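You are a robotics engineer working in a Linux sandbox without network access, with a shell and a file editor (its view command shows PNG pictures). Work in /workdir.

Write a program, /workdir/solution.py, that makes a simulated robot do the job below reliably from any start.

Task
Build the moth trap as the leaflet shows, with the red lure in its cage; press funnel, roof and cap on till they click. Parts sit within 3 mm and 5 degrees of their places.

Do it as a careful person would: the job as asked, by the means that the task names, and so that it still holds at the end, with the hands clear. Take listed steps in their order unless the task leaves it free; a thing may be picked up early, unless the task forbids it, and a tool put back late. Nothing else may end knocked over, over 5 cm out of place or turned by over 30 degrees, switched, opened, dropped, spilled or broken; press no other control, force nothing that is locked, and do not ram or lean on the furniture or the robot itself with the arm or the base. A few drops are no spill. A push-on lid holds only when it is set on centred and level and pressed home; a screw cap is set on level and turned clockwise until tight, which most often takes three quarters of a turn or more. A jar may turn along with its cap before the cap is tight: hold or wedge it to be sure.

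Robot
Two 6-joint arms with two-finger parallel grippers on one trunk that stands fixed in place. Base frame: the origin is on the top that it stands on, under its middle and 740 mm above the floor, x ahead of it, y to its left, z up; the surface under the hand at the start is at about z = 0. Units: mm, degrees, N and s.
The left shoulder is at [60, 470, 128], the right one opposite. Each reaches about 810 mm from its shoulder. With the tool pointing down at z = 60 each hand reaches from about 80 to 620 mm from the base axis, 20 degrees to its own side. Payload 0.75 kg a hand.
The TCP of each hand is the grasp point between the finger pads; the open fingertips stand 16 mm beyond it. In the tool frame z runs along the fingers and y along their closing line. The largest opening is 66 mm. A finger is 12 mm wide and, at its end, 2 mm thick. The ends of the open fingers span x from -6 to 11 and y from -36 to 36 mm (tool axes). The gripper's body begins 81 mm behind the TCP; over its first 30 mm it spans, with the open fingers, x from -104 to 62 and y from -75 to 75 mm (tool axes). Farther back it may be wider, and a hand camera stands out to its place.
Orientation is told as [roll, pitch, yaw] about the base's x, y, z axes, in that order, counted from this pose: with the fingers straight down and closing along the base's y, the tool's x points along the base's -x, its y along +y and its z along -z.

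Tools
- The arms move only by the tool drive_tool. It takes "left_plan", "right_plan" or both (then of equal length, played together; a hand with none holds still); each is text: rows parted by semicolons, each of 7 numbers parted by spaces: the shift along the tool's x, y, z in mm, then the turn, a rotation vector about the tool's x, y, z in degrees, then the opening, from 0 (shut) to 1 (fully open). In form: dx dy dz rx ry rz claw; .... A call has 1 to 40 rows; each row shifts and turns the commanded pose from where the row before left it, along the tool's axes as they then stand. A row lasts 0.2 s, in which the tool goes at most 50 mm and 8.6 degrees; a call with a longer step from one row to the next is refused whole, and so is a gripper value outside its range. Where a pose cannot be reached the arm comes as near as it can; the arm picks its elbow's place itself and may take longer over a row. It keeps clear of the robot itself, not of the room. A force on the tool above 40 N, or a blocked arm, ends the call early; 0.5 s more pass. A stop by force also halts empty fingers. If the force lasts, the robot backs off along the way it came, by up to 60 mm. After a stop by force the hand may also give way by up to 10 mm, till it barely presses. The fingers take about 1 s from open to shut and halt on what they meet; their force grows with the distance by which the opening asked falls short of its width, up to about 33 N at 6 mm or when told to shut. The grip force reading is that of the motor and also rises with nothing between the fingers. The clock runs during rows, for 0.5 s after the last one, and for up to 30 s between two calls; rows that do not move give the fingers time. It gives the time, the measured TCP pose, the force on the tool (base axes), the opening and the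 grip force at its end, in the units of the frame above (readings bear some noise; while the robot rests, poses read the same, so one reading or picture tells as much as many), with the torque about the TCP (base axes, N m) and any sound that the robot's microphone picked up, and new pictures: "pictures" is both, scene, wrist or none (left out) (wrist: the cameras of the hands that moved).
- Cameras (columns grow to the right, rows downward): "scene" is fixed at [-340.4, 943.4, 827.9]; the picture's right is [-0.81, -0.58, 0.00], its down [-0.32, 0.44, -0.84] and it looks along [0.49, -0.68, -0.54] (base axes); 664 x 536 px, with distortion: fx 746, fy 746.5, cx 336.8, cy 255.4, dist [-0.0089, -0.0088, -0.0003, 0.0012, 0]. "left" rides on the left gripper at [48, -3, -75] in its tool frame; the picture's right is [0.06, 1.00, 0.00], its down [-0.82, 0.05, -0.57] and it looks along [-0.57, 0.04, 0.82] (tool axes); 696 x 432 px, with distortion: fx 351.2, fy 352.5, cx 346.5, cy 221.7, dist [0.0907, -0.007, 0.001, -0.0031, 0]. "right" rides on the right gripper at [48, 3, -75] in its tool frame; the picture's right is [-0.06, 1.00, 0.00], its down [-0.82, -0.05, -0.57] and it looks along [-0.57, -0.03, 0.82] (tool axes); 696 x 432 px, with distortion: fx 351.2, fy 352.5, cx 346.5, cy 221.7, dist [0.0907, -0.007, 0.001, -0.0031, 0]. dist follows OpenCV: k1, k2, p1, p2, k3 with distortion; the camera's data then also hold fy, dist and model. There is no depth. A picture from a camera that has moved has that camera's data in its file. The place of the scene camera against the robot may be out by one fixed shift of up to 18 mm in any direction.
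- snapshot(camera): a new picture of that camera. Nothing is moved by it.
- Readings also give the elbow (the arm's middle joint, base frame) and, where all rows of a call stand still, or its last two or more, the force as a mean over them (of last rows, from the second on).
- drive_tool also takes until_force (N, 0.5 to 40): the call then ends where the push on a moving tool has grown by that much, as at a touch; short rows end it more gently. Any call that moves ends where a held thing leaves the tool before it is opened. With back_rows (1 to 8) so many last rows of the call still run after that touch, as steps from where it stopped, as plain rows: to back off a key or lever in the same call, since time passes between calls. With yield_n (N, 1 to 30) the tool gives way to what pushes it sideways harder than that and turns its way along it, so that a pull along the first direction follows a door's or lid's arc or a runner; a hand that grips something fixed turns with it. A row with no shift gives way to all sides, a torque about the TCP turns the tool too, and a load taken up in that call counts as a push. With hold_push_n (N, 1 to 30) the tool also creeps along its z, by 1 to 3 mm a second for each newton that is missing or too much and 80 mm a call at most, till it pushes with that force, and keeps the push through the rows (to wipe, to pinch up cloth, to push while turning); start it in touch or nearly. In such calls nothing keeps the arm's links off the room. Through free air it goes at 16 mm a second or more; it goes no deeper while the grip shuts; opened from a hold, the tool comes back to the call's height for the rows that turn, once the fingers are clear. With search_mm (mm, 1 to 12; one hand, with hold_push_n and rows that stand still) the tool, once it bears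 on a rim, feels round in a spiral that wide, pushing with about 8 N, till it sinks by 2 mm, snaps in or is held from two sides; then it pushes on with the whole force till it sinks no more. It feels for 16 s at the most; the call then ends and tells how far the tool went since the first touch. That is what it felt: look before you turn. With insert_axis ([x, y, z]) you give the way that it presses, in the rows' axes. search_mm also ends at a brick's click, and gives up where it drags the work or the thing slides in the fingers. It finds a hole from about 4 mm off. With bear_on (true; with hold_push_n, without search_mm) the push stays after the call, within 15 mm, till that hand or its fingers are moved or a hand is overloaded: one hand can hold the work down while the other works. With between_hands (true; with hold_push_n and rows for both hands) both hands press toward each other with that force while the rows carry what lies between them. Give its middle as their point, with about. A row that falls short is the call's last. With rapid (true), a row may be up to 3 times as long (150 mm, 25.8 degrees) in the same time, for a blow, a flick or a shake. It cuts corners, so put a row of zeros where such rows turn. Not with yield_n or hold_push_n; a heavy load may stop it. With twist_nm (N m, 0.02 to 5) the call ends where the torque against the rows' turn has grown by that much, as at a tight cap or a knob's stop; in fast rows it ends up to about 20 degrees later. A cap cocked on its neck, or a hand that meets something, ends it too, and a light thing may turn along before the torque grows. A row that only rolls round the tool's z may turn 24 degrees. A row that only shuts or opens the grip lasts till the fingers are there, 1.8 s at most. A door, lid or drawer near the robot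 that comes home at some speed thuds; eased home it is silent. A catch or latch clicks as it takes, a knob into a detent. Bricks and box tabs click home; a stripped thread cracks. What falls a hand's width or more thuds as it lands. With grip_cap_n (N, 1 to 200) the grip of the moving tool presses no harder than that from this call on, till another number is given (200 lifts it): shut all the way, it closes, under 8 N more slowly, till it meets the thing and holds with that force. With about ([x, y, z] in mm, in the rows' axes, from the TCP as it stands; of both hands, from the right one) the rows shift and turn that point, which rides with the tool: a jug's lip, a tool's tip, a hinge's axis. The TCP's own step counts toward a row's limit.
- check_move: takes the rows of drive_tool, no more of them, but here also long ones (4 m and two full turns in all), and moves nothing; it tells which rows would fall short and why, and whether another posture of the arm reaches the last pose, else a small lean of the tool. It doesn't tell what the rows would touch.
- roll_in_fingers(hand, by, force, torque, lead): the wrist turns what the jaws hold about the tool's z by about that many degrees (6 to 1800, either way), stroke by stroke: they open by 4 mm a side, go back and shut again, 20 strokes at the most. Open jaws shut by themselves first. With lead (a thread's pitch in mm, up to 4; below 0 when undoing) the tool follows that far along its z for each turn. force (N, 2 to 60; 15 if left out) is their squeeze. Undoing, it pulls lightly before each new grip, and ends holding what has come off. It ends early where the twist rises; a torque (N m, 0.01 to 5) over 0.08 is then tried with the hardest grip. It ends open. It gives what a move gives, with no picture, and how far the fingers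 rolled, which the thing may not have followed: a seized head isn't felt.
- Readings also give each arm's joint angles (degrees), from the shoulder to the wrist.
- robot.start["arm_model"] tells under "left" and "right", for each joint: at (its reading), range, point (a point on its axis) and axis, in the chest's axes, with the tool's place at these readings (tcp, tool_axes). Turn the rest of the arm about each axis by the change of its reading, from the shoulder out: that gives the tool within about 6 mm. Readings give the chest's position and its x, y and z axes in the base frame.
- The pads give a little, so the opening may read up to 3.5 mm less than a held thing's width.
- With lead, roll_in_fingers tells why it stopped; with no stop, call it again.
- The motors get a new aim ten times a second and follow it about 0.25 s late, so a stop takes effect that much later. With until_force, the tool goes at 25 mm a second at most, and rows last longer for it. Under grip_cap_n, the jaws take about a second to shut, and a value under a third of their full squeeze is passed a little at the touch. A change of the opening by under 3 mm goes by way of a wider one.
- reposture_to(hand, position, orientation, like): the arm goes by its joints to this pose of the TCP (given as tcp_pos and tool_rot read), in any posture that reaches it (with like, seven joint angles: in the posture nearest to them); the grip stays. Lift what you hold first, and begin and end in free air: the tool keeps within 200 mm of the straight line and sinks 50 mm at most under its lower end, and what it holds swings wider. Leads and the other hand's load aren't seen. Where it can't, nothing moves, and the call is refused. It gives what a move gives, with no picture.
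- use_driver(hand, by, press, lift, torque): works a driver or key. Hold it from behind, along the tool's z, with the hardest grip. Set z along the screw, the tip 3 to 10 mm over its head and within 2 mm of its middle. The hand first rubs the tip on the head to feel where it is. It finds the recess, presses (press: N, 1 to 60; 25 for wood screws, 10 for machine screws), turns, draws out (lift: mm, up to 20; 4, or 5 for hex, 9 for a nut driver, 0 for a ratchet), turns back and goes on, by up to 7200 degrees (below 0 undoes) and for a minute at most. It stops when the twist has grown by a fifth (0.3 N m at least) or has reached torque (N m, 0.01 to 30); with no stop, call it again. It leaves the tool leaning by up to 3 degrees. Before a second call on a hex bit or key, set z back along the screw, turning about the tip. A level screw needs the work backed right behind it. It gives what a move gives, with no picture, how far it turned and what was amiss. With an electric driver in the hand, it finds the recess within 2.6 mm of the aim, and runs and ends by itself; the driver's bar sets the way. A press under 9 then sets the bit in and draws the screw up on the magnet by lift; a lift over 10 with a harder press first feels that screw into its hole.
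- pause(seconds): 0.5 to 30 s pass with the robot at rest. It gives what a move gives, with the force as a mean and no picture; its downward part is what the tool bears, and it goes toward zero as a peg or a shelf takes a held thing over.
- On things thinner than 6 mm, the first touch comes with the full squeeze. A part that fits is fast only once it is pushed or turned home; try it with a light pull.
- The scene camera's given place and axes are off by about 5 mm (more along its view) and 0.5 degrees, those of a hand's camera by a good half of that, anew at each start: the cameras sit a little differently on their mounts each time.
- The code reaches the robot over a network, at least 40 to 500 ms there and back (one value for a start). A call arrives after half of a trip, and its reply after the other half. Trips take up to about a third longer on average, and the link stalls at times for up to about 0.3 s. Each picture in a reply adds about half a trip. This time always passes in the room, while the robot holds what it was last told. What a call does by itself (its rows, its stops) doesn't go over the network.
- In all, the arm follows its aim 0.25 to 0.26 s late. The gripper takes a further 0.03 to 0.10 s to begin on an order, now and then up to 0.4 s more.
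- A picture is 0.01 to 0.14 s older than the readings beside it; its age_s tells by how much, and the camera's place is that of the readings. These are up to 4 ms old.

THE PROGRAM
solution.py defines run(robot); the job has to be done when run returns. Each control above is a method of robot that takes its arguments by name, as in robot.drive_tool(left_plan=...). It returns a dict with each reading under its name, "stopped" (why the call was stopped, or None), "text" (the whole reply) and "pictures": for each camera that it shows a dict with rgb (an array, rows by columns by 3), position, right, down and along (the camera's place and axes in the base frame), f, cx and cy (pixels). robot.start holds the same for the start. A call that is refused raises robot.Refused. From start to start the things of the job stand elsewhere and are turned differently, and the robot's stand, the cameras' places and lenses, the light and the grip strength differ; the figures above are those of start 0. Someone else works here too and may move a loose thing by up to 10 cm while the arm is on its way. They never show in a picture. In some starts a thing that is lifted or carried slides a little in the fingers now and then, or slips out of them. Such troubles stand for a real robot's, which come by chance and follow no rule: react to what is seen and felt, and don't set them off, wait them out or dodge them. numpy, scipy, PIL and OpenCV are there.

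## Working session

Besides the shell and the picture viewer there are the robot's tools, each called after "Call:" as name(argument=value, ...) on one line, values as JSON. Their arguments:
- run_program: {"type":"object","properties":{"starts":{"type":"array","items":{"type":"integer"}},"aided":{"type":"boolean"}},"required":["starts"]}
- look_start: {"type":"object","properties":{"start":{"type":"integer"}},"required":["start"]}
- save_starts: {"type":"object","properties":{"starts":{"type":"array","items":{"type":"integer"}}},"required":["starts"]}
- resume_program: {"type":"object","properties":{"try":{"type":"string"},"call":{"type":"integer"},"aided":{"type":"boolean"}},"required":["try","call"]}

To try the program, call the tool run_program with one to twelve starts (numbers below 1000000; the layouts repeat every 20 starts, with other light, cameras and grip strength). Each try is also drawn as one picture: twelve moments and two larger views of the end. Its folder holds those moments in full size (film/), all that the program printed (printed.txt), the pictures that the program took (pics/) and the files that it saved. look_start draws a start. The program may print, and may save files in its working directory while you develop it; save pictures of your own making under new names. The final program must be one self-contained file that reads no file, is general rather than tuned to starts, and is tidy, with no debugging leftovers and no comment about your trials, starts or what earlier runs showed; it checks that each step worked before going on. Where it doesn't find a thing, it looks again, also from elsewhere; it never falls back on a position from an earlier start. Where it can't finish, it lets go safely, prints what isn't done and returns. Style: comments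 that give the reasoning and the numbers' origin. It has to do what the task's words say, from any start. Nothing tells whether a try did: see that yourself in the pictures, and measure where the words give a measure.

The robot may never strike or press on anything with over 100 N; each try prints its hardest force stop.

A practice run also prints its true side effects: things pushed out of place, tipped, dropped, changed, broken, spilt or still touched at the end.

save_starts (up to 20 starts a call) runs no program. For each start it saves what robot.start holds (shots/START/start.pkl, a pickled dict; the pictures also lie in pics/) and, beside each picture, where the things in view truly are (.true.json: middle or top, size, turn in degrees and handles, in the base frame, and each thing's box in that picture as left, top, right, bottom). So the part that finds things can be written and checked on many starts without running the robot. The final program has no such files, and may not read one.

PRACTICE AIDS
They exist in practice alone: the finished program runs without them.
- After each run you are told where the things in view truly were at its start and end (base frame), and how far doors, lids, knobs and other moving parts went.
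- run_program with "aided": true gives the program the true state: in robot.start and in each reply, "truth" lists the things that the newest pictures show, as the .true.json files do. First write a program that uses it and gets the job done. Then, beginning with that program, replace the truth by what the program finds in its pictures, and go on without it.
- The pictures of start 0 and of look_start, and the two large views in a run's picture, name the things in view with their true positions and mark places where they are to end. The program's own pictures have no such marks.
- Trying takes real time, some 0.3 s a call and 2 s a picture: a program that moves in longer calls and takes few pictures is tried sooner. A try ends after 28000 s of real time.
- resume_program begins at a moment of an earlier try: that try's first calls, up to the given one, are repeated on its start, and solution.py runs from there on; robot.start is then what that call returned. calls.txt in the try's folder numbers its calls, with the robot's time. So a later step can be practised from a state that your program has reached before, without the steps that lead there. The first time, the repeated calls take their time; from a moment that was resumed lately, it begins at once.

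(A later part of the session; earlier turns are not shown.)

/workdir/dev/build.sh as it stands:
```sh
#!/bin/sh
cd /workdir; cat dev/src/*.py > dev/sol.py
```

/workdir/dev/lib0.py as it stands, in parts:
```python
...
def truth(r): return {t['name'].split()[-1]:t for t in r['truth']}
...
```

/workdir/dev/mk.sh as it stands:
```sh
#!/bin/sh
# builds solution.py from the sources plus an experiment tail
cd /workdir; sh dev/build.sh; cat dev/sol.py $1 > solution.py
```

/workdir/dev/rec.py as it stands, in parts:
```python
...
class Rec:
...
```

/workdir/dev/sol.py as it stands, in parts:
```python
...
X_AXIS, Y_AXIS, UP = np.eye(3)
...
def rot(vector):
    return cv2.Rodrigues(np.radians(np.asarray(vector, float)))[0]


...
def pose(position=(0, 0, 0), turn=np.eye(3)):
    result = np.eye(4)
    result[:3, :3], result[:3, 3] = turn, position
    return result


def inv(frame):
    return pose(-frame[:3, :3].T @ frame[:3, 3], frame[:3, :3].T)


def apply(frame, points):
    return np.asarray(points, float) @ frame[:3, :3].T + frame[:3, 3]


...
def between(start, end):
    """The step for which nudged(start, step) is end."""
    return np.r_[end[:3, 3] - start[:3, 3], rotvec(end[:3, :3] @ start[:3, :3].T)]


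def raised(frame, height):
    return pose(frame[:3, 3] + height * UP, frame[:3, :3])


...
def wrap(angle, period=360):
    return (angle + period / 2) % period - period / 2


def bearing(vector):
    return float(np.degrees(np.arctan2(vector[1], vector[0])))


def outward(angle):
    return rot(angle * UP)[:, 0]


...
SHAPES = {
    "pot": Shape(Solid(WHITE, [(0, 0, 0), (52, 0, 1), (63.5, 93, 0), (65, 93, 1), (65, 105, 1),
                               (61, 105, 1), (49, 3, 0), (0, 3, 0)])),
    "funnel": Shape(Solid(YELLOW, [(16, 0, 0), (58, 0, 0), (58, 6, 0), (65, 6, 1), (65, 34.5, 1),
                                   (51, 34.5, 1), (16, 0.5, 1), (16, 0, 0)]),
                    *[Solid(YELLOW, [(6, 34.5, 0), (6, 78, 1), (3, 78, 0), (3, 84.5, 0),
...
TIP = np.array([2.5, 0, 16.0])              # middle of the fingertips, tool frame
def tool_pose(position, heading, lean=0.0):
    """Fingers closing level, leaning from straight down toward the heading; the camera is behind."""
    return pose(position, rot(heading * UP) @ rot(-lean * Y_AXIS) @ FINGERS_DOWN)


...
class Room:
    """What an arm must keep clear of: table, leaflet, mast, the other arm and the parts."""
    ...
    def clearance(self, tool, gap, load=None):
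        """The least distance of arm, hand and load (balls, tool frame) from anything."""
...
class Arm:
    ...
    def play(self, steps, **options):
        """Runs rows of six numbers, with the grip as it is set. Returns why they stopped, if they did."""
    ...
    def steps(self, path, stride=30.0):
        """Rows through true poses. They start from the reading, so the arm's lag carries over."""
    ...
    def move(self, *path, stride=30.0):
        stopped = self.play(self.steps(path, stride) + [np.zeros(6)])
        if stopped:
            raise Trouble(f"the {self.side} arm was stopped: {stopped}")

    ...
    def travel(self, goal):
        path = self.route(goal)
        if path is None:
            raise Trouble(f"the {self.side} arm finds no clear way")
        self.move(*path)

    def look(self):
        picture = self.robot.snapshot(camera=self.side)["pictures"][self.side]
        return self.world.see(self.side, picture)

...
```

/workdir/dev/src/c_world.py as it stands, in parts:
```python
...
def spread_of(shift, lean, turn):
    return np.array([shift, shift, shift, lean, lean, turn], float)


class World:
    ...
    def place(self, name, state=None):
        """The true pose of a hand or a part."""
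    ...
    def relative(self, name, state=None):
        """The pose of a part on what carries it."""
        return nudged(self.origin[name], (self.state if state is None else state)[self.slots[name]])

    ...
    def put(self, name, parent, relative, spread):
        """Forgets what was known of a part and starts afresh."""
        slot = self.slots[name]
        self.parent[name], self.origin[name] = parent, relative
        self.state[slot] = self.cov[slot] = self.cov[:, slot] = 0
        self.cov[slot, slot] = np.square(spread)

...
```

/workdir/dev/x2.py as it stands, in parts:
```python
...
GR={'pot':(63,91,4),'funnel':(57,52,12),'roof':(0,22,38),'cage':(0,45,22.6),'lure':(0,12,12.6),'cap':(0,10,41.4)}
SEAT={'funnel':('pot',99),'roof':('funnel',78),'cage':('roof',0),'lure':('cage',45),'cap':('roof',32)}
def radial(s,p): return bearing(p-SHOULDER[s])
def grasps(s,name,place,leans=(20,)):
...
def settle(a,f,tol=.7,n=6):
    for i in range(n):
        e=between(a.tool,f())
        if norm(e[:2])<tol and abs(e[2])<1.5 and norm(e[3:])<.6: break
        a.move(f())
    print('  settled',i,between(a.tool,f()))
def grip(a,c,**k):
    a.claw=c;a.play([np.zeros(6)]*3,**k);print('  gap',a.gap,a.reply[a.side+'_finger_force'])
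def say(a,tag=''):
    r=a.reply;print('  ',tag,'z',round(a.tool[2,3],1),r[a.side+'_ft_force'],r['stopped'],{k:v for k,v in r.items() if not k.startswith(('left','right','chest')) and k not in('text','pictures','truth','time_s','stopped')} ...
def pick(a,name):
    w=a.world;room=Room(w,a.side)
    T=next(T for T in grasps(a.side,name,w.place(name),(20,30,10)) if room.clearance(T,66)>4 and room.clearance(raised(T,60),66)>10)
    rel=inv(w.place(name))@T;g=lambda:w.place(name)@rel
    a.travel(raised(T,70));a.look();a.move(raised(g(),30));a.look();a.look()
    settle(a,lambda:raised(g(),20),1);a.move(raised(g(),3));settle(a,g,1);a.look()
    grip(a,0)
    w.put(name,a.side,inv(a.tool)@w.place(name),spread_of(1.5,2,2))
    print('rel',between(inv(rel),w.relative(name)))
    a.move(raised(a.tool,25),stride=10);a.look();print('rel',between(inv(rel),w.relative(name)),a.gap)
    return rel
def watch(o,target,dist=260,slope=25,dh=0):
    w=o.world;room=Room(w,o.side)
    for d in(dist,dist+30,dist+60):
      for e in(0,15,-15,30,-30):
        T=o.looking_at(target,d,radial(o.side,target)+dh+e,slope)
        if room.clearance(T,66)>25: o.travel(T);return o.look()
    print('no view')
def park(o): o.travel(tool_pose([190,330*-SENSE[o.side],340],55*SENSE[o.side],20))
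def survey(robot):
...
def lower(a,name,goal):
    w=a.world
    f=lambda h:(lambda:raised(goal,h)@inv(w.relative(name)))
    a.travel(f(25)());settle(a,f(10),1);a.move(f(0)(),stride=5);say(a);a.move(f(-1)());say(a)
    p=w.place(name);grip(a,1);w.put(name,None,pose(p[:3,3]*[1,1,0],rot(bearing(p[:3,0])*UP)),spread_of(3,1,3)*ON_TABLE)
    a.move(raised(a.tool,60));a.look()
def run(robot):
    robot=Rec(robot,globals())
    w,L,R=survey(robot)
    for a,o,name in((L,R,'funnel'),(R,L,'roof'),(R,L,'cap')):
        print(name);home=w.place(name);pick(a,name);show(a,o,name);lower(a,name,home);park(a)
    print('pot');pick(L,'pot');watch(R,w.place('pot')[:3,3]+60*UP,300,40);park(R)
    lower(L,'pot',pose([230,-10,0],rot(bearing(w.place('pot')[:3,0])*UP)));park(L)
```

View /workdir/dev/v/a.png

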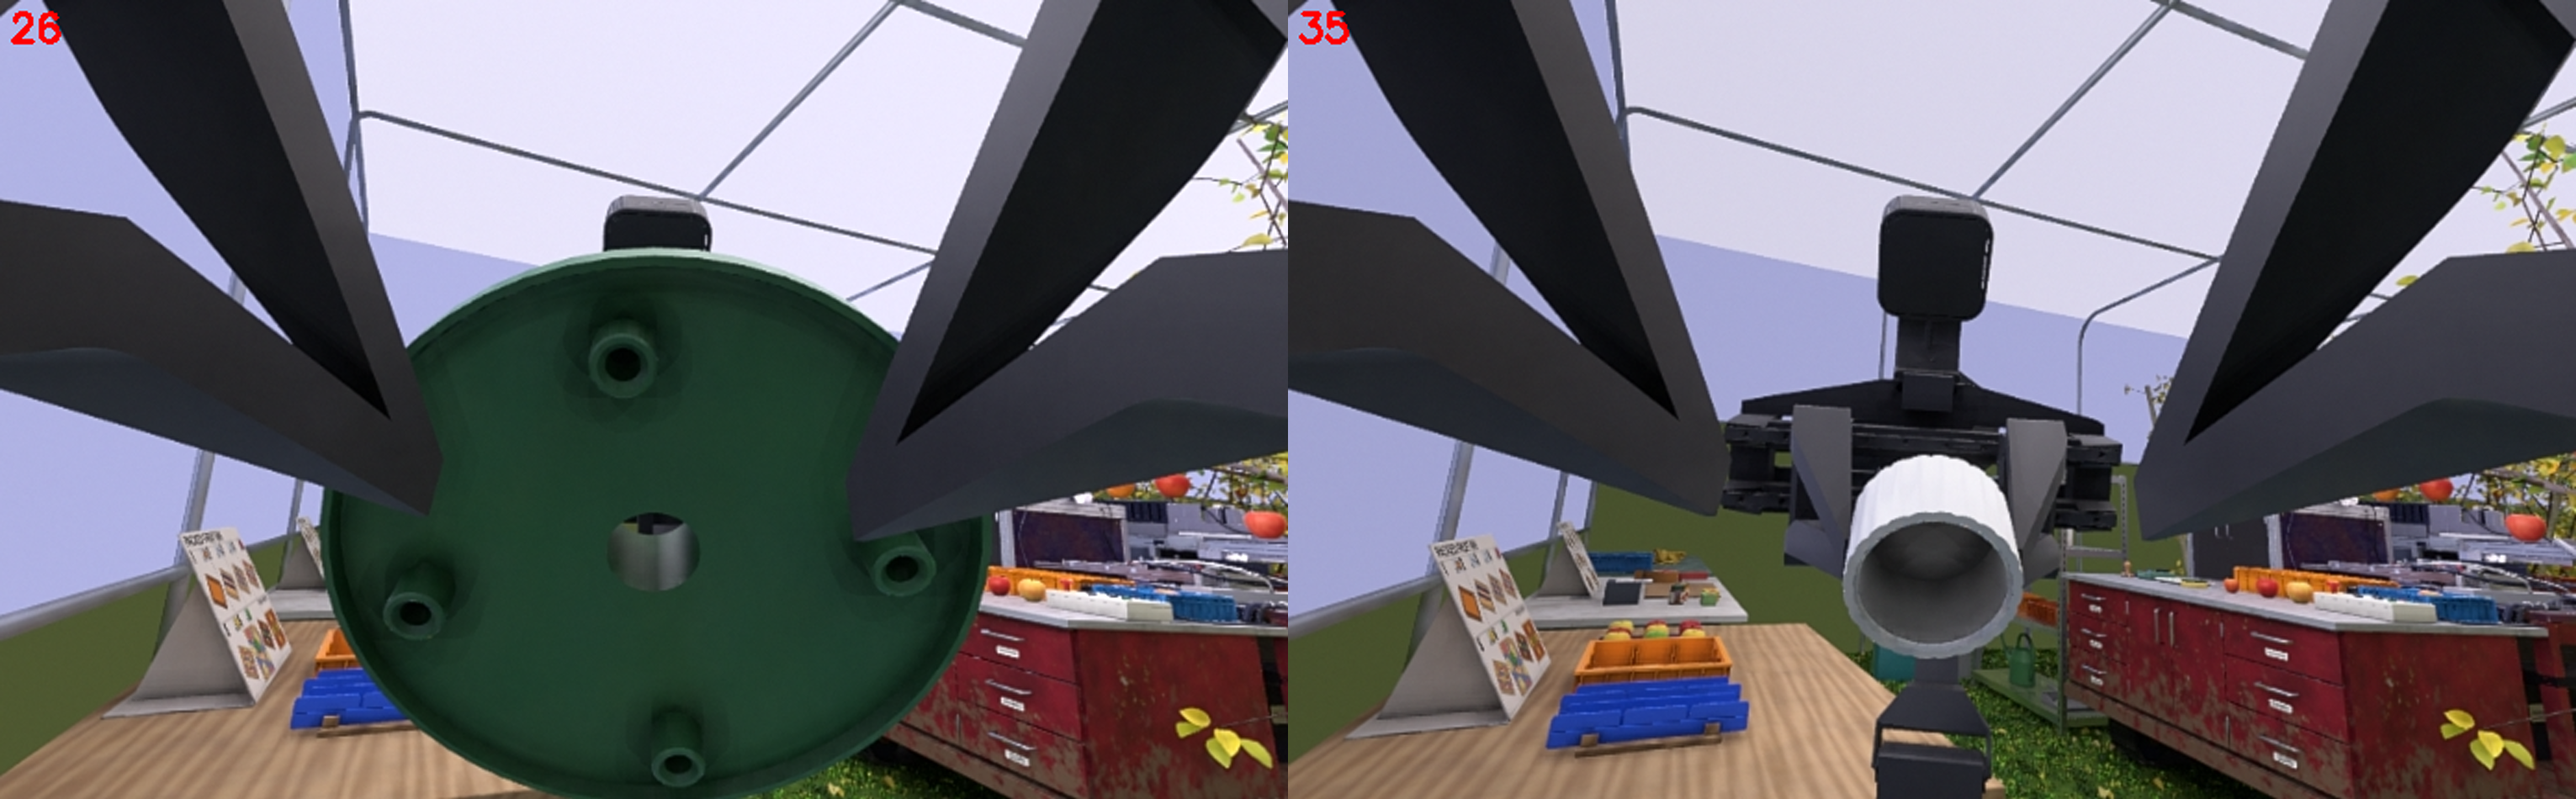

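```bash
cd /workdir && python3 - <<'EOF'
s=open('dev/x2.py').read()
s=s[:s.index('def run(robot)')]
a=s.index('def pick(');b=s.index('def watch(')
s=s[:a]+'''def pick(a,name):
    w=a.world
    for _ in range(4):
        watch(a,apply(w.place(name),SHAPES[name].middle),230,60);a.look()
        room=Room(w,a.side)
        T=next(T for T in grasps(a.side,name,w.place(name),(20,30,10)) if room.clearance(T,66)>4 and room.clearance(raised(T,60),66)>10)
        rel=inv(w.place(name))@T;g=lambda:w.place(name)@rel
        a.travel(raised(T,50))
        if a.look().verdicts.get(name)!='seen': continue
        settle(a,lambda:raised(g(),20),1)
        if a.look().verdicts.get(name)=='seen': break
    a.move(raised(g(),3));settle(a,g,1);a.look()
    grip(a,0)
    w.put(name,a.side,inv(a.tool)@w.place(name),spread_of(1.5,2,2))
    a.move(raised(a.tool,25),stride=10);a.look();print('rel',between(inv(rel),w.relative(name)),a.gap)
    return rel
'''+s[b:]
open('dev/xlib.py','w').write(s)
EOF
cat > dev/x3t.py <<'EOF'
def tr(robot,*names):
    print('   T',*[f"{n}{t['centre']} y{t['yaw']} t{t['tilt']} {t['foot_top_z']}" for n,t in robot.truth.items() if n in names])
def fit(a,o,name,robot,lead,depth):
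    w=a.world;base,h=SEAT[name]
    best=None
    for turn in range(0,360,90 if name=='roof' else 10):
        T=w.place(base)@pose(h*UP,rot(turn*UP))@inv(w.relative(name))
        c=abs(wrap(bearing(T[:3,1])-90-radial(a.side,T[:3,3])))
        if best is None or c<best[0]: best=c,turn
    seat=pose(h*UP,rot(best[1]*UP))
    f=lambda d:(lambda:raised(w.place(base)@seat,d)@inv(w.relative(name)))
    a.travel(f(lead+20)());settle(a,f(lead+10),1.5);a.look()
    c=lambda:w.place(name)[:3,3]+10*UP
    watch(o,c(),240,25,-35);watch(o,c(),240,25,35);settle(a,f(lead+3),.6);o.look();a.look();settle(a,f(lead+2),.6)
    for d in np.arange(lead,-depth,-2.):
        a.move(f(d)(),stride=2);e=between(w.place(name),w.place(base)@seat);say(a,f'{d} e{e}')
        if a.reply[a.side+'_ft_force'][2]>16: break
    o.look();tr(robot,name,base);print(' ',between(w.place(name),w.place(base)@seat))
    p=inv(w.place(base))@w.place(name);grip(a,min(1,(GR[name][2]+16)/66));w.put(name,base,p,spread_of(3,3,3))
    a.move(raised(a.tool,50));grip(a,1);o.look();a.look();tr(robot,name,base);print(' ',between(w.place(name),w.place(base)@seat))
def press(a,o,name,robot,pt,opening):
    w=a.world;p=w.place(name)[:3,3]+pt
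    T=tool_pose([0,0,0],radial(a.side,p),15);T[:3,3]=p-T[:3,:3]@TIP
    a.claw=opening;a.travel(raised(T,40));settle(a,lambda:raised(T,8),1)
    for k in range(16):
        a.play(a.steps([raised(a.tool,-2.5)])+[np.zeros(6)]);say(a,k)
        if a.reply[a.side+'_ft_force'][2]>30 or a.reply['stopped']: break
    o.look();a.move(raised(T,60));grip(a,1);o.look();tr(robot,name,SEAT[name][0]);print(' ',between(pose(),w.relative(name)))
def run(robot):
    robot=Rec(robot,globals())
    w,L,R=survey(robot)
    print('FUNNEL');pick(L,'funnel');fit(L,R,'funnel',robot,8,12)
    q=w.place('funnel');pts=[q[:3,:3]@(58*outward(k)+34.5*UP) for k in(0,90,180,270)]
    for pt in sorted(pts,key=lambda p:p[1])[::3]: press(L,R,'funnel',robot,pt,0)
    park(L);park(R)
    print('ROOF');pick(R,'roof');fit(R,L,'roof',robot,12,12)
    press(R,L,'roof',robot,40*UP,24/66);park(R);park(L)
EOF
cat dev/xlib.py dev/x3t.py > dev/x3.py; sh dev/mk.sh dev/x3.py
```

```text
(no output)
```

Call:
run_program(starts=[0], aided=true)

```text
start 0: the program crashed; ended at 193 s after 128 calls; force stops 0; side effects: trap roof is still touched; picture: runs/009_start0/film.png
truly, at the start (base frame, mm): trap pot middle [210.0, 71.0, 53.0], turned -122.0 degrees; lure cage middle [157.0, 288.0, 27.0], turned 98.0 degrees; moth lure middle [345.0, 164.0, 11.0], turned 8.0 degrees; trap funnel middle [290.0, 325.0, 44.0], turned 136.0 degrees; trap roof middle [273.0, -186.0, 20.0], turned 178.0 degrees; trap cap middle [348.0, 66.0, 13.0], turned -53.0 degrees; trap leaflet middle [559.0, 237.0, 133.0], turned -89.0 degrees
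truly, at the end (base frame, mm): trap pot middle [211.0, 70.0, 53.0], turned -110.0 degrees; trap funnel middle [211.0, 70.0, 141.0], turned 66.0 degrees; trap roof middle [269.0, -192.0, 34.0], turned 177.0 degrees; trap cap middle [348.0, 66.0, 13.0], turned -53.0 degrees
1.5, 22.9] None {}
   9 z 152.7 [0.5, -2.2, 25.6] None {}
   10 z 152.6 [-0.8, -0.4, 26.9] None {}
   11 z 152.8 [-1.9, -1.2, 29.7] None {}
   12 z 152.6 [-1.8, -2.2, 32.0] None {}
  #25 c87 right funnel:m[8.3,0.4,1.,] lure:s[9.2,-2.5,-0.3]
  gap 65.4 0.0
  #26 c90 right funnel:m[8.6,-1.6,1.9] lure:s[9.3,-2.5,-0.3]
   T pot[209.0, 75.0, 53.0] y-117.0 t0 [0.0, 105.0] funnel[209.0, 75.0, 141.0] y62.0 t0 [97.0, 184.0]
  [ -0.1  -0.8  99.4   0.   -0.2 -39.8]
  settled 1 [ 0.2 -1.  -0.2  0.3  0.3  0.3]
   0 z 155.5 [0.8, -0.6, 1.7] None {}
   1 z 153.0 [0.2, -0.5, 1.9] None {}
   2 z 152.2 [-0.1, 2.3, 5.5] None {}
   3 z 152.1 [-1.6, 1.3, 9.2] None {}
   4 z 151.9 [-0.5, 3.4, 11.8] None {}
   5 z 152.1 [-1.3, 3.3, 15.1] None {}
   6 z 152.0 [-2.2, 3.7, 19.4] None {}
   7 z 151.9 [-1.4, 4.3, 22.2] None {}
   8 z 152.0 [-1.1, 4.1, 24.2] None {}
   9 z 152.0 [-1.5, 4.7, 27.8] None {}
   10 z 151.9 [-1.8, 5.8, 32.9] None {}
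  #27 c104 right funnel:m[7.5,-1.3,1.9] lure:s[9.4,-2.4,-0.3]
  gap 65.9 0.1
  #28 c107 right pot:s[7.9,-0.9,-0.5] funnel:m[8.2,-1.4,1.8] lure:s[9.2,-2.3,-0.3]
   T pot[211.0, 70.0, 53.0] y-110.0 t0 [0.0, 105.0] funnel[211.0, 70.0, 141.0] y66.0 t0 [97.0, 184.0]
  [  0.2  -0.6  99.3  -0.1  -0.1 -39.8]
ROOF
  #29 c111 right roof:s[6.3,-3.2,0.,] cap:s[8.5,-2.9,-0.,] lure:s[9.3,-2.5,-0.3]
  #30 c112 right roof:s[6.3,-3.2,0.,] cap:s[8.5,-2.9,-0.,] lure:s[9.3,-2.5,-0.3]
  #31 c114 right roof:s[6.3,-3.1,0.,] cap:s[8.5,-2.9,-0.,]
  settled 5 [-0.5 -0.   1.2  0.4  0.3 -0.1]
  #32 c121 right roof:s[6.3,-3.1,0.,] cap:s[8.5,-2.9,-0.,] lure:s[9.3,-2.4,-0.3]
  settled 2 [-0.3  0.3  0.7 -0.2  0.   0.1]
  #33 c125 right roof:s[6.3,-3.,,0.,] cap:s[8.5,-2.9,-0.,]
  gap 40.6 32.8
  #34 c128 right roof:s[5.5,-3.9,0.,] cap:s[8.5,-2.9,-0.,]
rel [-0.5  0.  -0.3 -0.  -0.4 -0.3] 40.6
Traceback (most recent call last):
  File "solution.py", line 1176, in run
    print('ROOF');pick(R,'roof');fit(R,L,'roof',robot,12,12)
                                 ~~~^^^^^^^^^^^^^^^^^^^^^^^^
  File "solution.py", line 1152, in fit
    a.travel(f(lead+20)());settle(a,f(lead+10),1.5);a.look()
    ~~~~~~~~^^^^^^^^^^^^^^
  File "solution.py", line 1047, in travel
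    raise Trouble(f"the {self.side} arm finds no clear way")
<run_path>.Trouble: the right arm finds no clear way
```

```bash
cd /workdir && sed -n '/FUNNEL/,$p' $(ls -d runs/* | tail -1)/printed.txt | sed 's/lure:s[^ ]*//; s/cap:s[^ ]*//; s/cage:s[^ ]*//; s/None {}//' | cut -c1-150
```

```text
FUNNEL
  #11 c20 left funnel:s[11.,-2.4,-0.5]
  #12 c21 left funnel:s[11.,-2.4,-0.5]
  #13 c23 left funnel:s[11.1,-2.4,-0.5] 
  settled 2 [-0.5  0.4  0.5  0.1  0.1  0. ]
  #14 c26 left funnel:s[11.2,-2.5,-0.5] 
  settled 3 [ 0.3  0.2  1.1 -0.1  0.1  0.2]
  #15 c31 left funnel:s[11.2,-2.5,-0.5]
  gap 10.6 33.1
  #16 c34 left funnel:s[11.5,-2.9,0.8] 
rel [-1.4 -0.3 -1.3  0.5 -0.1  0.7] 10.6
  settled 3 [-0.4  0.3  0.3 -0.4 -0.1  0.1]
  #17 c39 left funnel:s[7.6,-2.1,2.3]
  #18 c41 right funnel:s[8.,-1.6,1.5]  
  #19 c43 right pot:s[8.5,-1.4,-0.5] funnel:s[8.4,-1.9,1.4] 
  settled 5 [-0.1  0.6 -1.5  0.1  0.1  0.1]
  #20 c50 right funnel:s[8.6,-1.2,2.2] 
  #21 c51 left funnel:s[8.7,-1.1,1.2]
  settled 4 [ 0.2 -0.3 -0.6  0.  -0.1 -0.1]
   8.0 e[ -0.2   1.2 -11.3   0.4   0.1  -0.2] z 176.5 [-0.2, -2.2, -0.4] 
   6.0 e[-0.5  0.1 -8.   0.1  0.1 -0.2] z 173.1 [-0.3, -0.8, 0.4] 
   4.0 e[-1.  -0.3 -5.4  0.2  0.1 -0.2] z 170.5 [-0.7, -0.7, 1.1] 
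   2.0 e[-0.  -0.1 -1.1  0.  -0.1  0.4] z 166.3 [-1.0, -0.3, -0.3] 
   0.0 e[ 0.  -0.3 -0.7 -0.1  0.1  0.2] z 165.8 [-1.0, 1.3, 2.0] 
   -2.0 e[ 0.   0.   0.3 -0.1 -0.  -0.2] z 164.9 [0.2, 1.9, 5.6] None {'heard': 'snap'}
   -4.0 e[-0.2  3.3  0.2  1.   0.2 -0.2] z 164.9 [-1.3, 0.1, 11.1] 
   -6.0 e[0.2 3.9 0.3 1.3 0.2 0. ] z 164.8 [-0.8, 1.3, 15.6] 
   -8.0 e[-0.1  4.1  0.3  1.3  0.2  0.1] z 164.8 [-1.8, 1.8, 20.4] 
  #22 c65 right pot:s[8.4,-0.6,-0.5] funnel:m[8.7,-0.9,2.1] 
   T pot[210.0, 70.0, 53.0] y-121.0 t0 [0.0, 106.0] funnel[209.0, 70.0, 141.0] y59.0 t0 [97.0, 185.0]
  [ 0.5  0.4 -0.6  0.2  0.3 -0.2]
  gap 27.7 0.0
  gap 65.5 0.1
  #23 c69 right pot:s[8.4,-0.7,-0.5] funnel:s[8.5,-0.7,1.6] 
  #24 c70 left funnel:s[8.3,-1.1,1.6] roof:s[6.3,-3.3,0.,]
   T pot[210.0, 70.0, 53.0] y-121.0 t0 [0.0, 105.0] funnel[210.0, 70.0, 141.0] y59.0 t0 [97.0, 184.0]
  [ 0.   0.7 -0.1  0.2 -0.  -0.2]
  settled 2 [-0.2  0.4 -0.1  0.2 -0.   0. ]
   0 z 155.6 [-0.1, -1.0, 2.3] 
   1 z 153.7 [0.2, 0.0, 3.2] 
   2 z 153.2 [0.2, -1.6, 8.2] 
   3 z 153.2 [0.3, -2.7, 12.1] 
   4 z 152.5 [0.8, -2.9, 13.1] 
   5 z 152.4 [0.4, -2.9, 14.6] 
   6 z 152.6 [-0.6, -0.8, 16.7] 
   7 z 152.8 [-1.5, -0.4, 19.8] 
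   8 z 152.3 [-0.4, -1.5, 22.9] 
   9 z 152.7 [0.5, -2.2, 25.6] 
   10 z 152.6 [-0.8, -0.4, 26.9] 
   11 z 152.8 [-1.9, -1.2, 29.7] 
   12 z 152.6 [-1.8, -2.2, 32.0] 
  #25 c87 right funnel:m[8.3,0.4,1.,] 
  gap 65.4 0.0
  #26 c90 right funnel:m[8.6,-1.6,1.9] 
   T pot[209.0, 75.0, 53.0] y-117.0 t0 [0.0, 105.0] funnel[209.0, 75.0, 141.0] y62.0 t0 [97.0, 184.0]
  [ -0.1  -0.8  99.4   0.   -0.2 -39.8]
  settled 1 [ 0.2 -1.  -0.2  0.3  0.3  0.3]
   0 z 155.5 [0.8, -0.6, 1.7] 
   1 z 153.0 [0.2, -0.5, 1.9] 
   2 z 152.2 [-0.1, 2.3, 5.5] 
   3 z 152.1 [-1.6, 1.3, 9.2] 
   4 z 151.9 [-0.5, 3.4, 11.8] 
   5 z 152.1 [-1.3, 3.3, 15.1] 
   6 z 152.0 [-2.2, 3.7, 19.4] 
   7 z 151.9 [-1.4, 4.3, 22.2] 
   8 z 152.0 [-1.1, 4.1, 24.2] 
   9 z 152.0 [-1.5, 4.7, 27.8] 
   10 z 151.9 [-1.8, 5.8, 32.9] 
  #27 c104 right funnel:m[7.5,-1.3,1.9] 
  gap 65.9 0.1
  #28 c107 right pot:s[7.9,-0.9,-0.5] funnel:m[8.2,-1.4,1.8] 
   T pot[211.0, 70.0, 53.0] y-110.0 t0 [0.0, 105.0] funnel[211.0, 70.0, 141.0] y66.0 t0 [97.0, 184.0]
  [  0.2  -0.6  99.3  -0.1  -0.1 -39.8]
ROOF
  #29 c111 right roof:s[6.3,-3.2,0.,]  
  #30 c112 right roof:s[6.3,-3.2,0.,]  
  #31 c114 right roof:s[6.3,-3.1,0.,] 
  settled 5 [-0.5 -0.   1.2  0.4  0.3 -0.1]
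  #32 c121 right roof:s[6.3,-3.1,0.,]  
  settled 2 [-0.3  0.3  0.7 -0.2  0.   0.1]
  #33 c125 right roof:s[6.3,-3.,,0.,] 
  gap 40.6 32.8
  #34 c128 right roof:s[5.5,-3.9,0.,] 
rel [-0.5  0.  -0.3 -0.  -0.4 -0.3] 40.6
Traceback (most recent call last):
  File "solution.py", line 1176, in run
    print('ROOF');pick(R,'roof');fit(R,L,'roof',robot,12,12)
                                 ~~~^^^^^^^^^^^^^^^^^^^^^^^^
  File "solution.py", line 1152, in fit
    a.travel(f(lead+20)());settle(a,f(lead+10),1.5);a.look()
    ~~~~~~~~^^^^^^^^^^^^^^
  File "solution.py", line 1047, in travel
    raise Trouble(f"the {self.side} arm finds no clear way")
<run_path>.Trouble: the right arm finds no clear way
```

```bash
cd /workdir && python3 - <<'EOF'
s=open('dev/x3t.py').read()
s=s[:s.index('def run(robot)')]
s=s.replace("if a.reply[a.side+'_ft_force'][2]>16: break","if a.reply[a.side+'_ft_force'][2]>(4 if name in('cage','lure') else 22) or a.reply.get('heard'): break")
s=s.replace("watch(o,c(),240,25,-35);watch(o,c(),240,25,35);","watch(o,c(),220,10,-35);watch(o,c(),220,25,35);")
s=s.replace("p=inv(w.place(base))@w.place(name);grip(","p=inv(w.place(base))@w.place(name) if name!='lure' else pose(2*UP);grip(")
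s+='''def run(robot):
    robot=Rec(robot,globals())
    w,L,R=survey(robot)
    print('POT');pick(L,'pot');watch(R,w.place('pot')[:3,3]+60*UP,260,25);park(R)
    lower(L,'pot',pose([230,-5,0],rot(bearing(w.place('pot')[:3,0])*UP)));park(L)
    print('FUNNEL');pick(L,'funnel');fit(L,R,'funnel',robot,8,12);park(L);park(R)
    print('ROOF');pick(R,'roof');fit(R,L,'roof',robot,12,12);park(R);park(L)
    print('CAGE');pick(L,'cage');fit(L,R,'cage',robot,42,4);park(R);park(L)
    print('LURE');pick(L,'lure');fit(L,R,'lure',robot,10,1);park(R);park(L)
    print('CAP');pick(L,'cap');fit(L,R,'cap',robot,22,12);park(R);park(L)
'''
open('dev/x3t.py','w').write(s)
EOF
cat dev/xlib.py dev/x3t.py > dev/x3.py; sh dev/mk.sh dev/x3.py
```

```text
(no output)
```

Call:
run_program(starts=[0], aided=true)

```text
start 0: the program ran to its end; ended at 649 s after 379 calls; force stops 0; side effects: none; picture: runs/010_start0/film.png
truly, at the start (base frame, mm): trap pot middle [210.0, 71.0, 53.0], turned -122.0 degrees; lure cage middle [157.0, 288.0, 27.0], turned 98.0 degrees; moth lure middle [345.0, 164.0, 11.0], turned 8.0 degrees; trap funnel middle [290.0, 325.0, 44.0], turned 136.0 degrees; trap roof middle [273.0, -186.0, 20.0], turned 178.0 degrees; trap cap middle [348.0, 66.0, 13.0], turned -53.0 degrees; trap leaflet middle [559.0, 237.0, 133.0], turned -89.0 degrees
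truly, at the end (base frame, mm): trap pot middle [229.0, -2.0, 53.0], turned -121.0 degrees; trap funnel middle [229.0, -2.0, 141.0], turned 68.0 degrees; trap roof middle [229.0, -2.0, 195.0], turned 158.0 degrees; trap cap middle [229.0, -2.0, 220.0], turned -12.0 degrees
c316 left cap:s[8.1,-4.5,-0.1]
  #91 c317 left cap:s[8.1,-4.5,-0.1]
  #92 c319 left funnel:s[6.5,-4.,,1.8] cap:s[8.2,-4.5,-0.1]
  settled 3 [-0.1  0.   1.4  0.1 -0.2 -0.2]
  #93 c323 left
  settled 1 [ 0.1 -0.6  0.1  0.1  0.   0.1]
  #94 c326 left
  gap 40.0 33.0
  #95 c329 left
rel [-0.6  0.5 -0.3 -0.   0.1 -0.1] 40.0
  settled 4 [ 0.2 -0.9  1.4 -0.3 -0.3  0. ]
  #96 c336 left roof:s[6.7,-3.2,1.8] cap:s[6.3,-3.,,1.8] cage:s[6.8,-3.1,1.3]
  #97 c338 right roof:s[6.8,-3.3,1.8] cage:s[6.9,-3.3,1.2]
  #98 c341 right roof:s[6.7,-3.4,1.9] cap:s[7.,-3.3,0.9]
  settled 5 [-0.1 -0.8 -0.1 -0.   0.2  0. ]
  #99 c348 right roof:s[6.7,-3.3,1.9] cap:s[6.9,-3.7,1.1]
  #100 c349 left roof:s[6.7,-3.4,1.9] cap:s[6.9,-3.5,1.1] cage:s[6.8,-3.3,1.3]
  settled 5 [ 1.1  0.2  2.  -0.2  0.1 -0.1]
   22.0 e[  2.5   0.9 -22.4  -0.2   0.    0.5] z 255.3 [-1.2, 2.1, -0.8] None {}
   20.0 e[  0.1   0.4 -21.3   0.   -0.    0.2] z 254.2 [0.8, -0.6, 2.0] None {}
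   18.0 e[  0.3   0.1 -15.4  -0.1  -0.1  -0. ] z 248.2 [0.4, -1.9, 1.8] None {}
   16.0 e[ -1.7  -0.1 -15.3  -0.    0.1  -0.4] z 248.2 [-0.1, -0.6, 1.5] None {}
   14.0 e[ -0.5   0.6 -14.6   0.   -0.   -0. ] z 247.5 [-0.1, 0.3, 0.2] None {}
   12.0 e[ -0.5   0.  -13.   -0.1  -0.1   0.1] z 245.9 [0.4, -1.8, 1.0] None {}
   10.0 e[-0.3  0.1 -7.4  0.  -0.1  0. ] z 240.3 [1.4, -2.1, 0.9] None {}
   8.0 e[-0.2 -0.  -7.2  0.  -0.1  0. ] z 240.1 [1.2, -2.1, 1.0] None {}
   6.0 e[-0.8 -0.  -7.   0.   0.3 -0. ] z 239.8 [0.7, -1.5, 1.3] None {}
   4.0 e[ 0.4 -0.1 -4.6 -0.2  0.1  0. ] z 237.5 [0.7, -1.6, 0.7] None {}
   2.0 e[ 0.5 -0.3 -3.  -0.2  0.1 -0.1] z 235.9 [-0.1, -2.1, 1.5] None {}
   0.0 e[-0.2  1.3 -0.6  0.4 -0.1 -0.1] z 233.5 [1.1, -1.7, 4.6] None {}
   -2.0 e[-0.3  0.2 -0.3  0.6  0.1 -0.3] z 233.1 [1.2, -1.2, 6.4] None {}
   -4.0 e[-0.2  0.2 -0.1  0.6  0.3  0.3] z 232.8 [0.9, -2.3, 6.5] None {}
   -6.0 e[-0.2  0.3  0.1  0.6  0.3  0.3] z 232.7 [0.0, -2.3, 10.4] None {}
   -8.0 e[-0.2  0.5  0.9  0.8  0.1 -0.3] z 231.9 [-0.5, 1.8, 12.8] None {'heard': 'snap'}
  #101 c372 right roof:s[6.7,-3.4,1.9] cap:s[7.,-4.,,1.1]
   T roof[229.0, -2.0, 195.0] y158.0 t0 [175.0, 215.0] cap[229.0, -2.0, 220.0] y-12.0 t0 [206.0, 233.0]
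  [-0.3  0.8  0.7  0.8  0.1 -0.3]
  gap 57.0 0.1
  gap 65.9 0.1
  #102 c376 right roof:s[6.7,-3.4,1.9] cap:s[6.8,-3.6,0.9]
  #103 c377 left roof:s[6.7,-3.4,1.9] cap:s[6.7,-3.4,0.7]
   T roof[229.0, -2.0, 195.0] y158.0 t0 [175.0, 215.0] cap[229.0, -2.0, 220.0] y-12.0 t0 [207.0, 233.0]
  [ 0.3 -0.4  1.2 -1.6 -1.   0.8]
```

```bash
cd /workdir && sed -n '/FUNNEL/,$p' $(ls -d runs/* | tail -1)/printed.txt | sed 's/None {}//' | grep -v settled | grep -v '^  #' | cut -c1-130
```

```text
FUNNEL
  gap 10.6 32.8
rel [-0.2 -0.4 -1.6  0.9  0.1  1.8] 10.6
   8.0 e[ 0.2 -1.2 -7.3 -0.3 -0.1 -0.2] z 172.6 [-0.3, 0.2, -0.3] 
   6.0 e[ 0.6  0.1 -6.9 -0.1 -0.1  0.1] z 172.3 [-0.2, -0.8, 0.8] 
   4.0 e[-0.2  0.2 -4.6 -0.   0.1  0.1] z 169.8 [-0.1, -0.5, 1.2] 
   2.0 e[-0.3 -0.3 -2.  -0.1  0.   0.1] z 167.2 [-0.3, 0.4, 1.3] 
   0.0 e[-0.1  0.8 -0.4  0.4 -0.1 -0.5] z 165.9 [0.4, -0.1, 4.6] None {'heard': 'snap'}
   T pot[228.0, -3.0, 53.0] y-121.0 t0 [0.0, 105.0] funnel[228.0, -3.0, 141.0] y69.0 t0 [97.0, 184.0]
  [ 0.1  0.3 -0.5  0.3 -0.  -0.6]
  gap 27.7 0.0
  gap 66.0 0.1
   T pot[228.0, -3.0, 53.0] y-121.0 t0 [0.0, 105.0] funnel[228.0, -3.0, 141.0] y69.0 t0 [97.0, 184.0]
  [-0.3  0.1 -0.5  0.1 -0.1 -0.7]
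ROOF
  gap 40.3 33.3
rel [ 2.3  0.3 -0.3 -0.3  0.4 -0.4] 40.3
   12.0 e[ -0.5  -0.6 -13.2  -0.1   0.   -0. ] z 228.9 [0.3, 0.3, 0.6] 
   10.0 e[ -0.4  -2.  -12.   -0.4   0.1   0. ] z 227.7 [1.3, 4.9, 1.6] 
   8.0 e[ 0.  -0.7 -5.9 -0.   0.1  0. ] z 221.6 [1.3, 4.0, 0.5] 
   6.0 e[ 0.2 -0.3 -5.4  0.  -0.   0. ] z 221.1 [2.0, 5.1, 0.1] 
   4.0 e[ 0.4  0.9 -3.7  0.3 -0.1 -0. ] z 219.4 [1.6, 4.7, 1.1] 
   2.0 e[ 0.2  0.3 -3.8  0.1  0.  -0.1] z 219.5 [2.0, 3.6, 1.6] 
   0.0 e[ 0.4  0.1 -2.2  0.  -0.  -0.2] z 217.9 [1.1, 4.7, 1.4] 
   -2.0 e[-0.4 -0.8 -0.2 -0.3  0.1  0. ] z 215.9 [0.2, 3.8, 2.8] 
   -4.0 e[-0.5 -0.2  0.9 -0.6  0.4 -0.1] z 214.8 [-0.1, 3.6, 6.6] None {'heard': 'snap'}
   T funnel[229.0, -2.0, 141.0] y68.0 t0 [97.0, 185.0] roof[229.0, -2.0, 196.0] y158.0 t0 [175.0, 216.0]
  [-0.6 -0.5  1.  -0.4  0.3 -0. ]
  gap 54.6 0.0
  gap 65.3 0.1
   T funnel[228.0, -2.0, 141.0] y68.0 t0 [97.0, 184.0] roof[228.0, -2.0, 195.0] y158.0 t0 [175.0, 215.0]
  [-0.4 -0.9  1.  -0.1  0.1  0.1]
CAGE
  gap 28.5 32.8
rel [-1.2 -0.1 -1.6 -0.1 -1.1  0. ] 28.5
   42.0 e[  0.9   1.8 -42.6   0.1  -0.2  -0.1] z 278.2 [2.0, -2.2, 1.5] 
   40.0 e[  0.5  -1.2 -34.7  -0.8  -0.4  -0.1] z 270.3 [1.4, -4.2, 1.9] 
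   38.0 e[ -0.9   0.9 -34.8  -0.4  -0.    0.3] z 270.4 [1.9, -5.2, 1.3] 
   36.0 e[ -1.    0.9 -36.4   0.1   0.   -0. ] z 272.0 [2.5, -5.4, 2.0] 
   34.0 e[ -0.3  -0.8 -33.5   0.    0.1  -0.2] z 269.1 [2.6, -5.7, 1.9] 
   32.0 e[ -0.6  -0.7 -32.5   0.1   0.1  -0.2] z 268.1 [2.5, -5.3, 2.2] 
   30.0 e[ -0.2  -0.8 -31.4   0.    0.1   0.1] z 267.0 [1.7, -4.9, 2.1] 
   28.0 e[ -0.5   0.1 -28.9   0.1   0.1  -0. ] z 264.5 [2.3, -4.2, 2.0] 
   26.0 e[  0.1   0.1 -28.3   0.1   0.1   0.1] z 263.9 [1.9, -3.0, 2.7] 
   24.0 e[  0.4  -0.4 -22.6  -0.2  -0.1   0.2] z 258.2 [2.3, -4.3, 0.9] 
   22.0 e[  0.3  -0.2 -22.2  -0.2   0.    0.1] z 257.8 [2.3, -4.1, 1.6] 
   20.0 e[ -0.2   0.7 -19.2   0.1  -0.1  -0.3] z 254.8 [2.7, -4.0, 1.4] 
   18.0 e[  0.2  -0.1 -15.1  -0.1  -0.1   0.1] z 250.7 [2.6, -5.0, 1.9] 
   16.0 e[  0.2  -0.2 -15.2  -0.1  -0.1   0.1] z 250.7 [1.7, -2.4, -0.4] 
   14.0 e[  0.3  -0.2 -15.4  -0.1  -0.1   0.1] z 250.9 [1.7, -3.1, 0.7] 
   12.0 e[  0.3   0.1 -12.2  -0.1  -0.    0.1] z 247.8 [2.0, -4.1, 1.6] 
   10.0 e[ 0.2  0.4 -9.8  0.  -0.   0. ] z 245.4 [2.6, -4.2, 1.0] 
   8.0 e[ 0.1  0.4 -8.1 -0.1 -0.   0. ] z 243.7 [2.7, -5.2, 1.6] 
   6.0 e[ 0.2  0.3 -5.  -0.1 -0.  -0.1] z 240.6 [2.1, -5.6, 0.9] 
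   4.0 e[-0.   0.2 -3.9  0.1 -0.  -0. ] z 239.4 [2.0, -5.4, 1.7] 
   2.0 e[ 0.2  0.1 -2.6  0.2  0.  -0. ] z 238.2 [1.3, -3.6, 1.1] 
   0.0 e[ 0.3 -0.   0.1  0.2  0.  -0.1] z 235.5 [2.7, -5.0, 2.6] 
   -2.0 e[ 0.4 -1.3 -0.6 -0.1  0.2 -0.2] z 236.2 [0.5, 0.2, -1.6] 
   T cage[228.0, -1.0, 203.0] y85.0 t1 [176.0, 230.0] roof[228.0, -2.0, 195.0] y158.0 t0 [175.0, 216.0]
  [ 0.4 -1.4 -0.6 -0.1  0.1 -0.2]
  gap 38.8 0.1
  gap 65.7 0.1
   T cage[228.0, -1.0, 202.0] y85.0 t0 [175.0, 228.0] roof[228.0, -2.0, 195.0] y158.0 t0 [175.0, 215.0]
  [-0.3 -0.  -0.   0.7  0.1 -0.1]
LURE
  gap 11.6 33.1
rel [-0.6 -0.2 -0.1  0.4 -0.1 -0.1] 11.6
   10.0 e[ -0.    0.7 -10.5   0.2  -0.1  -0. ] z 258.4 [0.8, -1.7, 1.6] 
   8.0 e[ 0.2  1.  -7.5  0.1 -0.1 -0. ] z 255.4 [0.4, -1.3, 2.1] 
   6.0 e[ 0.1  0.6 -3.7 -0.1 -0.2  0. ] z 251.6 [-0.3, -0.9, 1.2] 
   4.0 e[ 0.2  0.2 -2.9 -0.2 -0.2  0.1] z 250.8 [0.8, -2.3, 1.1] 
   2.0 e[-0.8 -0.3 -2.7 -0.3  0.1  0. ] z 250.6 [-0.3, -0.8, 0.3] 
   0.0 e[-1.4  0.8 -0.4 -0.1  0.2  0. ] z 248.3 [1.7, -2.6, 1.9] 
   T cage[228.0, -2.0, 202.0] y85.0 t0 [175.0, 228.0] lure[229.0, 0.0, 232.0] y-20.0 t3 [220.0, 243.0]
  [-1.3  0.1 -0.7 -0.   0.3  0.6]
  gap 28.5 0.1
  gap 65.9 0.0
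   T cage[229.0, -2.0, 202.0] y83.0 t0 [175.0, 228.0]
  [ 0.1  0.2 43.   0.   0.   0. ]
CAP
  gap 40.0 33.0
rel [-0.6  0.5 -0.3 -0.   0.1 -0.1] 40.0
   22.0 e[  2.5   0.9 -22.4  -0.2   0.    0.5] z 255.3 [-1.2, 2.1, -0.8] 
   20.0 e[  0.1   0.4 -21.3   0.   -0.    0.2] z 254.2 [0.8, -0.6, 2.0] 
   18.0 e[  0.3   0.1 -15.4  -0.1  -0.1  -0. ] z 248.2 [0.4, -1.9, 1.8] 
   16.0 e[ -1.7  -0.1 -15.3  -0.    0.1  -0.4] z 248.2 [-0.1, -0.6, 1.5] 
   14.0 e[ -0.5   0.6 -14.6   0.   -0.   -0. ] z 247.5 [-0.1, 0.3, 0.2] 
   12.0 e[ -0.5   0.  -13.   -0.1  -0.1   0.1] z 245.9 [0.4, -1.8, 1.0] 
   10.0 e[-0.3  0.1 -7.4  0.  -0.1  0. ] z 240.3 [1.4, -2.1, 0.9] 
   8.0 e[-0.2 -0.  -7.2  0.  -0.1  0. ] z 240.1 [1.2, -2.1, 1.0] 
   6.0 e[-0.8 -0.  -7.   0.   0.3 -0. ] z 239.8 [0.7, -1.5, 1.3] 
   4.0 e[ 0.4 -0.1 -4.6 -0.2  0.1  0. ] z 237.5 [0.7, -1.6, 0.7] 
   2.0 e[ 0.5 -0.3 -3.  -0.2  0.1 -0.1] z 235.9 [-0.1, -2.1, 1.5] 
   0.0 e[-0.2  1.3 -0.6  0.4 -0.1 -0.1] z 233.5 [1.1, -1.7, 4.6] 
   -2.0 e[-0.3  0.2 -0.3  0.6  0.1 -0.3] z 233.1 [1.2, -1.2, 6.4] 
   -4.0 e[-0.2  0.2 -0.1  0.6  0.3  0.3] z 232.8 [0.9, -2.3, 6.5] 
   -6.0 e[-0.2  0.3  0.1  0.6  0.3  0.3] z 232.7 [0.0, -2.3, 10.4] 
   -8.0 e[-0.2  0.5  0.9  0.8  0.1 -0.3] z 231.9 [-0.5, 1.8, 12.8] None {'heard': 'snap'}
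   T roof[229.0, -2.0, 195.0] y158.0 t0 [175.0, 215.0] cap[229.0, -2.0, 220.0] y-12.0 t0 [206.0, 233.0]
  [-0.3  0.8  0.7  0.8  0.1 -0.3]
  gap 57.0 0.1
  gap 65.9 0.1
   T roof[229.0, -2.0, 195.0] y158.0 t0 [175.0, 215.0] cap[229.0, -2.0, 220.0] y-12.0 t0 [207.0, 233.0]
  [ 0.3 -0.4  1.2 -1.6 -1.   0.8]
```

View /workdir/runs/010_start0/film.png

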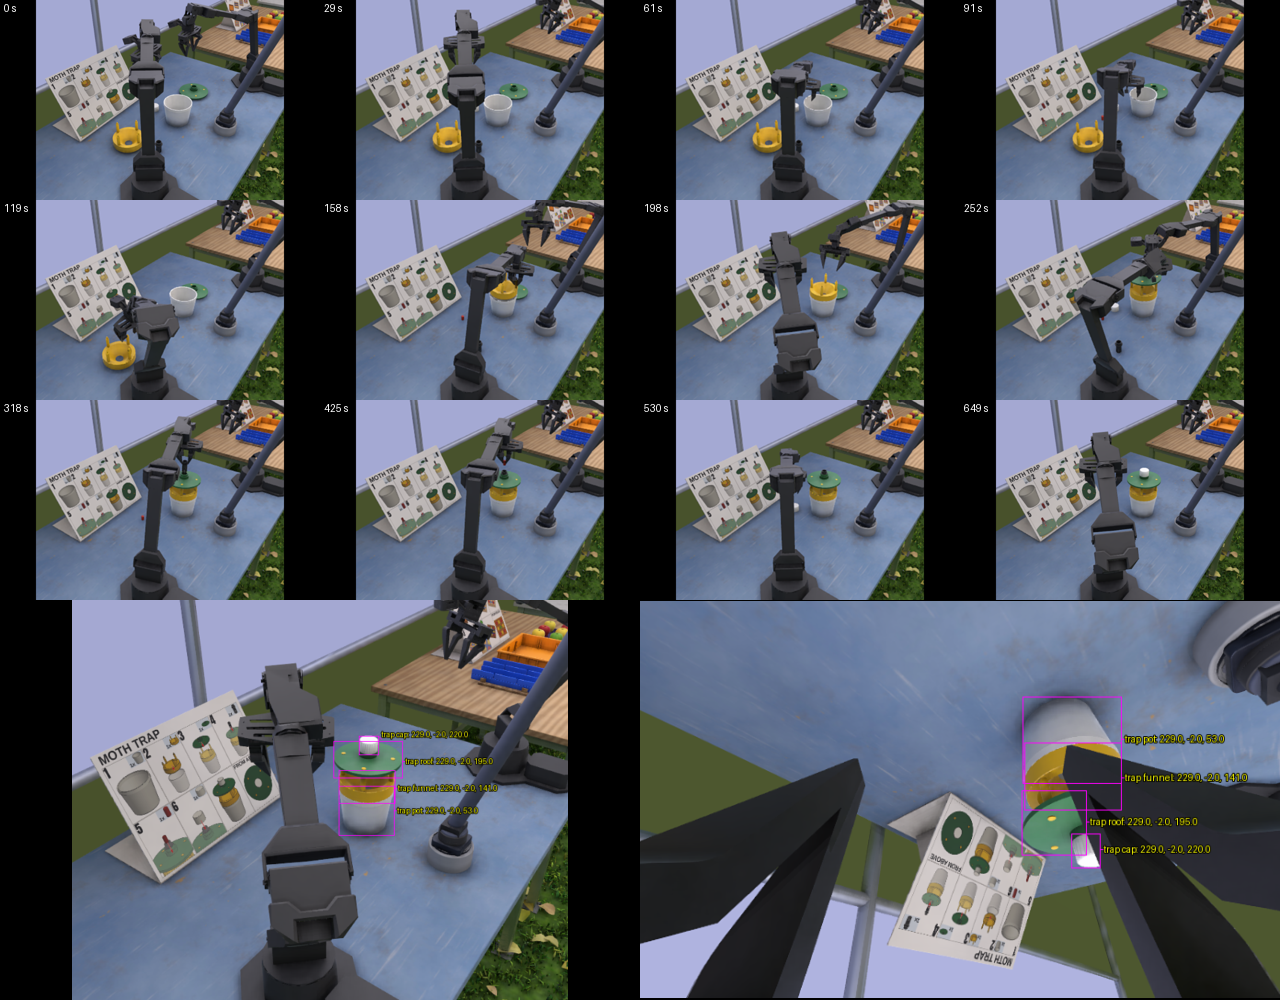

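```bash
cd /workdir && sed -n '/POT/,$p' runs/010_start0/printed.txt | grep -E '^  #|^[A-Z]' | sed -E 's/\[[^]]*\]//g' | awk '{printf "%s | ", $0}' | sed -E 's/ +/ /g; s/ c[0-9]+//g' | fold -w 4000
```

```text
POT | #11 left pot:s roof:s lure:s | #12 left pot:s roof:s lure:s | #13 left pot:s roof:s cap:s | #14 left pot:s roof:s cap:s | #15 left roof:s cap:s | #16 left cap:s | #17 right pot:s cap:s lure:s | #18 left pot:s roof:s cap:s | FUNNEL | #19 left funnel:s | #20 left funnel:s | #21 left funnel:m lure:s | #22 left funnel:s | #23 left funnel:s | #24 left funnel:s lure:s | #25 left funnel:s | #26 left funnel:s | #27 left funnel:s lure:s | #28 left funnel:s | #29 right funnel:m cage:s | #30 right funnel:s cap:s lure:s | #31 right funnel:s cap:s lure:s | #32 left funnel:s | #33 right pot:s funnel:s cap:s lure:s | #34 right pot:s funnel:s cap:s lure:s | #35 left funnel:s roof:s | ROOF | #36 right roof:s cap:s | #37 right roof:s cap:s | #38 right roof:s cap:s | #39 right roof:s cap:s lure:s | #40 right roof:s cap:s | #41 right roof:s | #42 right roof:s | #43 left funnel:s | #44 left funnel:s | #45 left | #46 right roof:s | #47 left roof:s | #48 left roof:s | #49 right roof:s | CAGE | #50 left pot:s funnel:s cap:s cage:s lure:s | #51 left funnel:s cap:s cage:s lure:s | #52 left funnel:s cap:s cage:s lure:s | #53 left funnel:s cap:s cage:s lure:s | #54 left cap:s cage:s | #55 left cage:s | #56 left roof:s | #57 right roof:s cage:m | #58 right roof:s | #59 right roof:s | #60 left roof:s cage:m | #61 right roof:s | #62 right roof:s cage:s | #63 left roof:s cage:s | LURE | #64 left cap:s lure:s | #65 left cap:s lure:s | #66 left cap:s lure:s | #67 left lure:s | #68 left lure:s | #69 left lure:s | #70 left roof:s cage:s lure:s | #71 right roof:s cage:s lure:s | #72 right roof:s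 cage:s lure:s | #73 right roof:s lure:s | #74 left roof:m cage:s lure:s | #75 right roof:s cage:s | #76 right roof:s cage:s | #77 left roof:s | CAP | #78 left cap:s | #79 left cap:s | #80 left funnel:s cap:s | #81 left | #82 left cap:s | #83 left cap:s | #84 left funnel:s cap:s | #85 left | #86 left cap:s | #87 left cap:s | #88 left funnel:s cap:s | #89 left | #90 left cap:s | #91 left cap:s | #92 left funnel:s cap:s | #93 left | #94 left | #95 left | #96 left roof:s cap:s cage:s | #97 right roof:s cage:s | #98 right roof:s cap:s | #99 right roof:s cap:s | #100 left roof:s cap:s cage:s | #101 right roof:s cap:s | #102 right roof:s cap:s | #103 left roof:s cap:s | 
```

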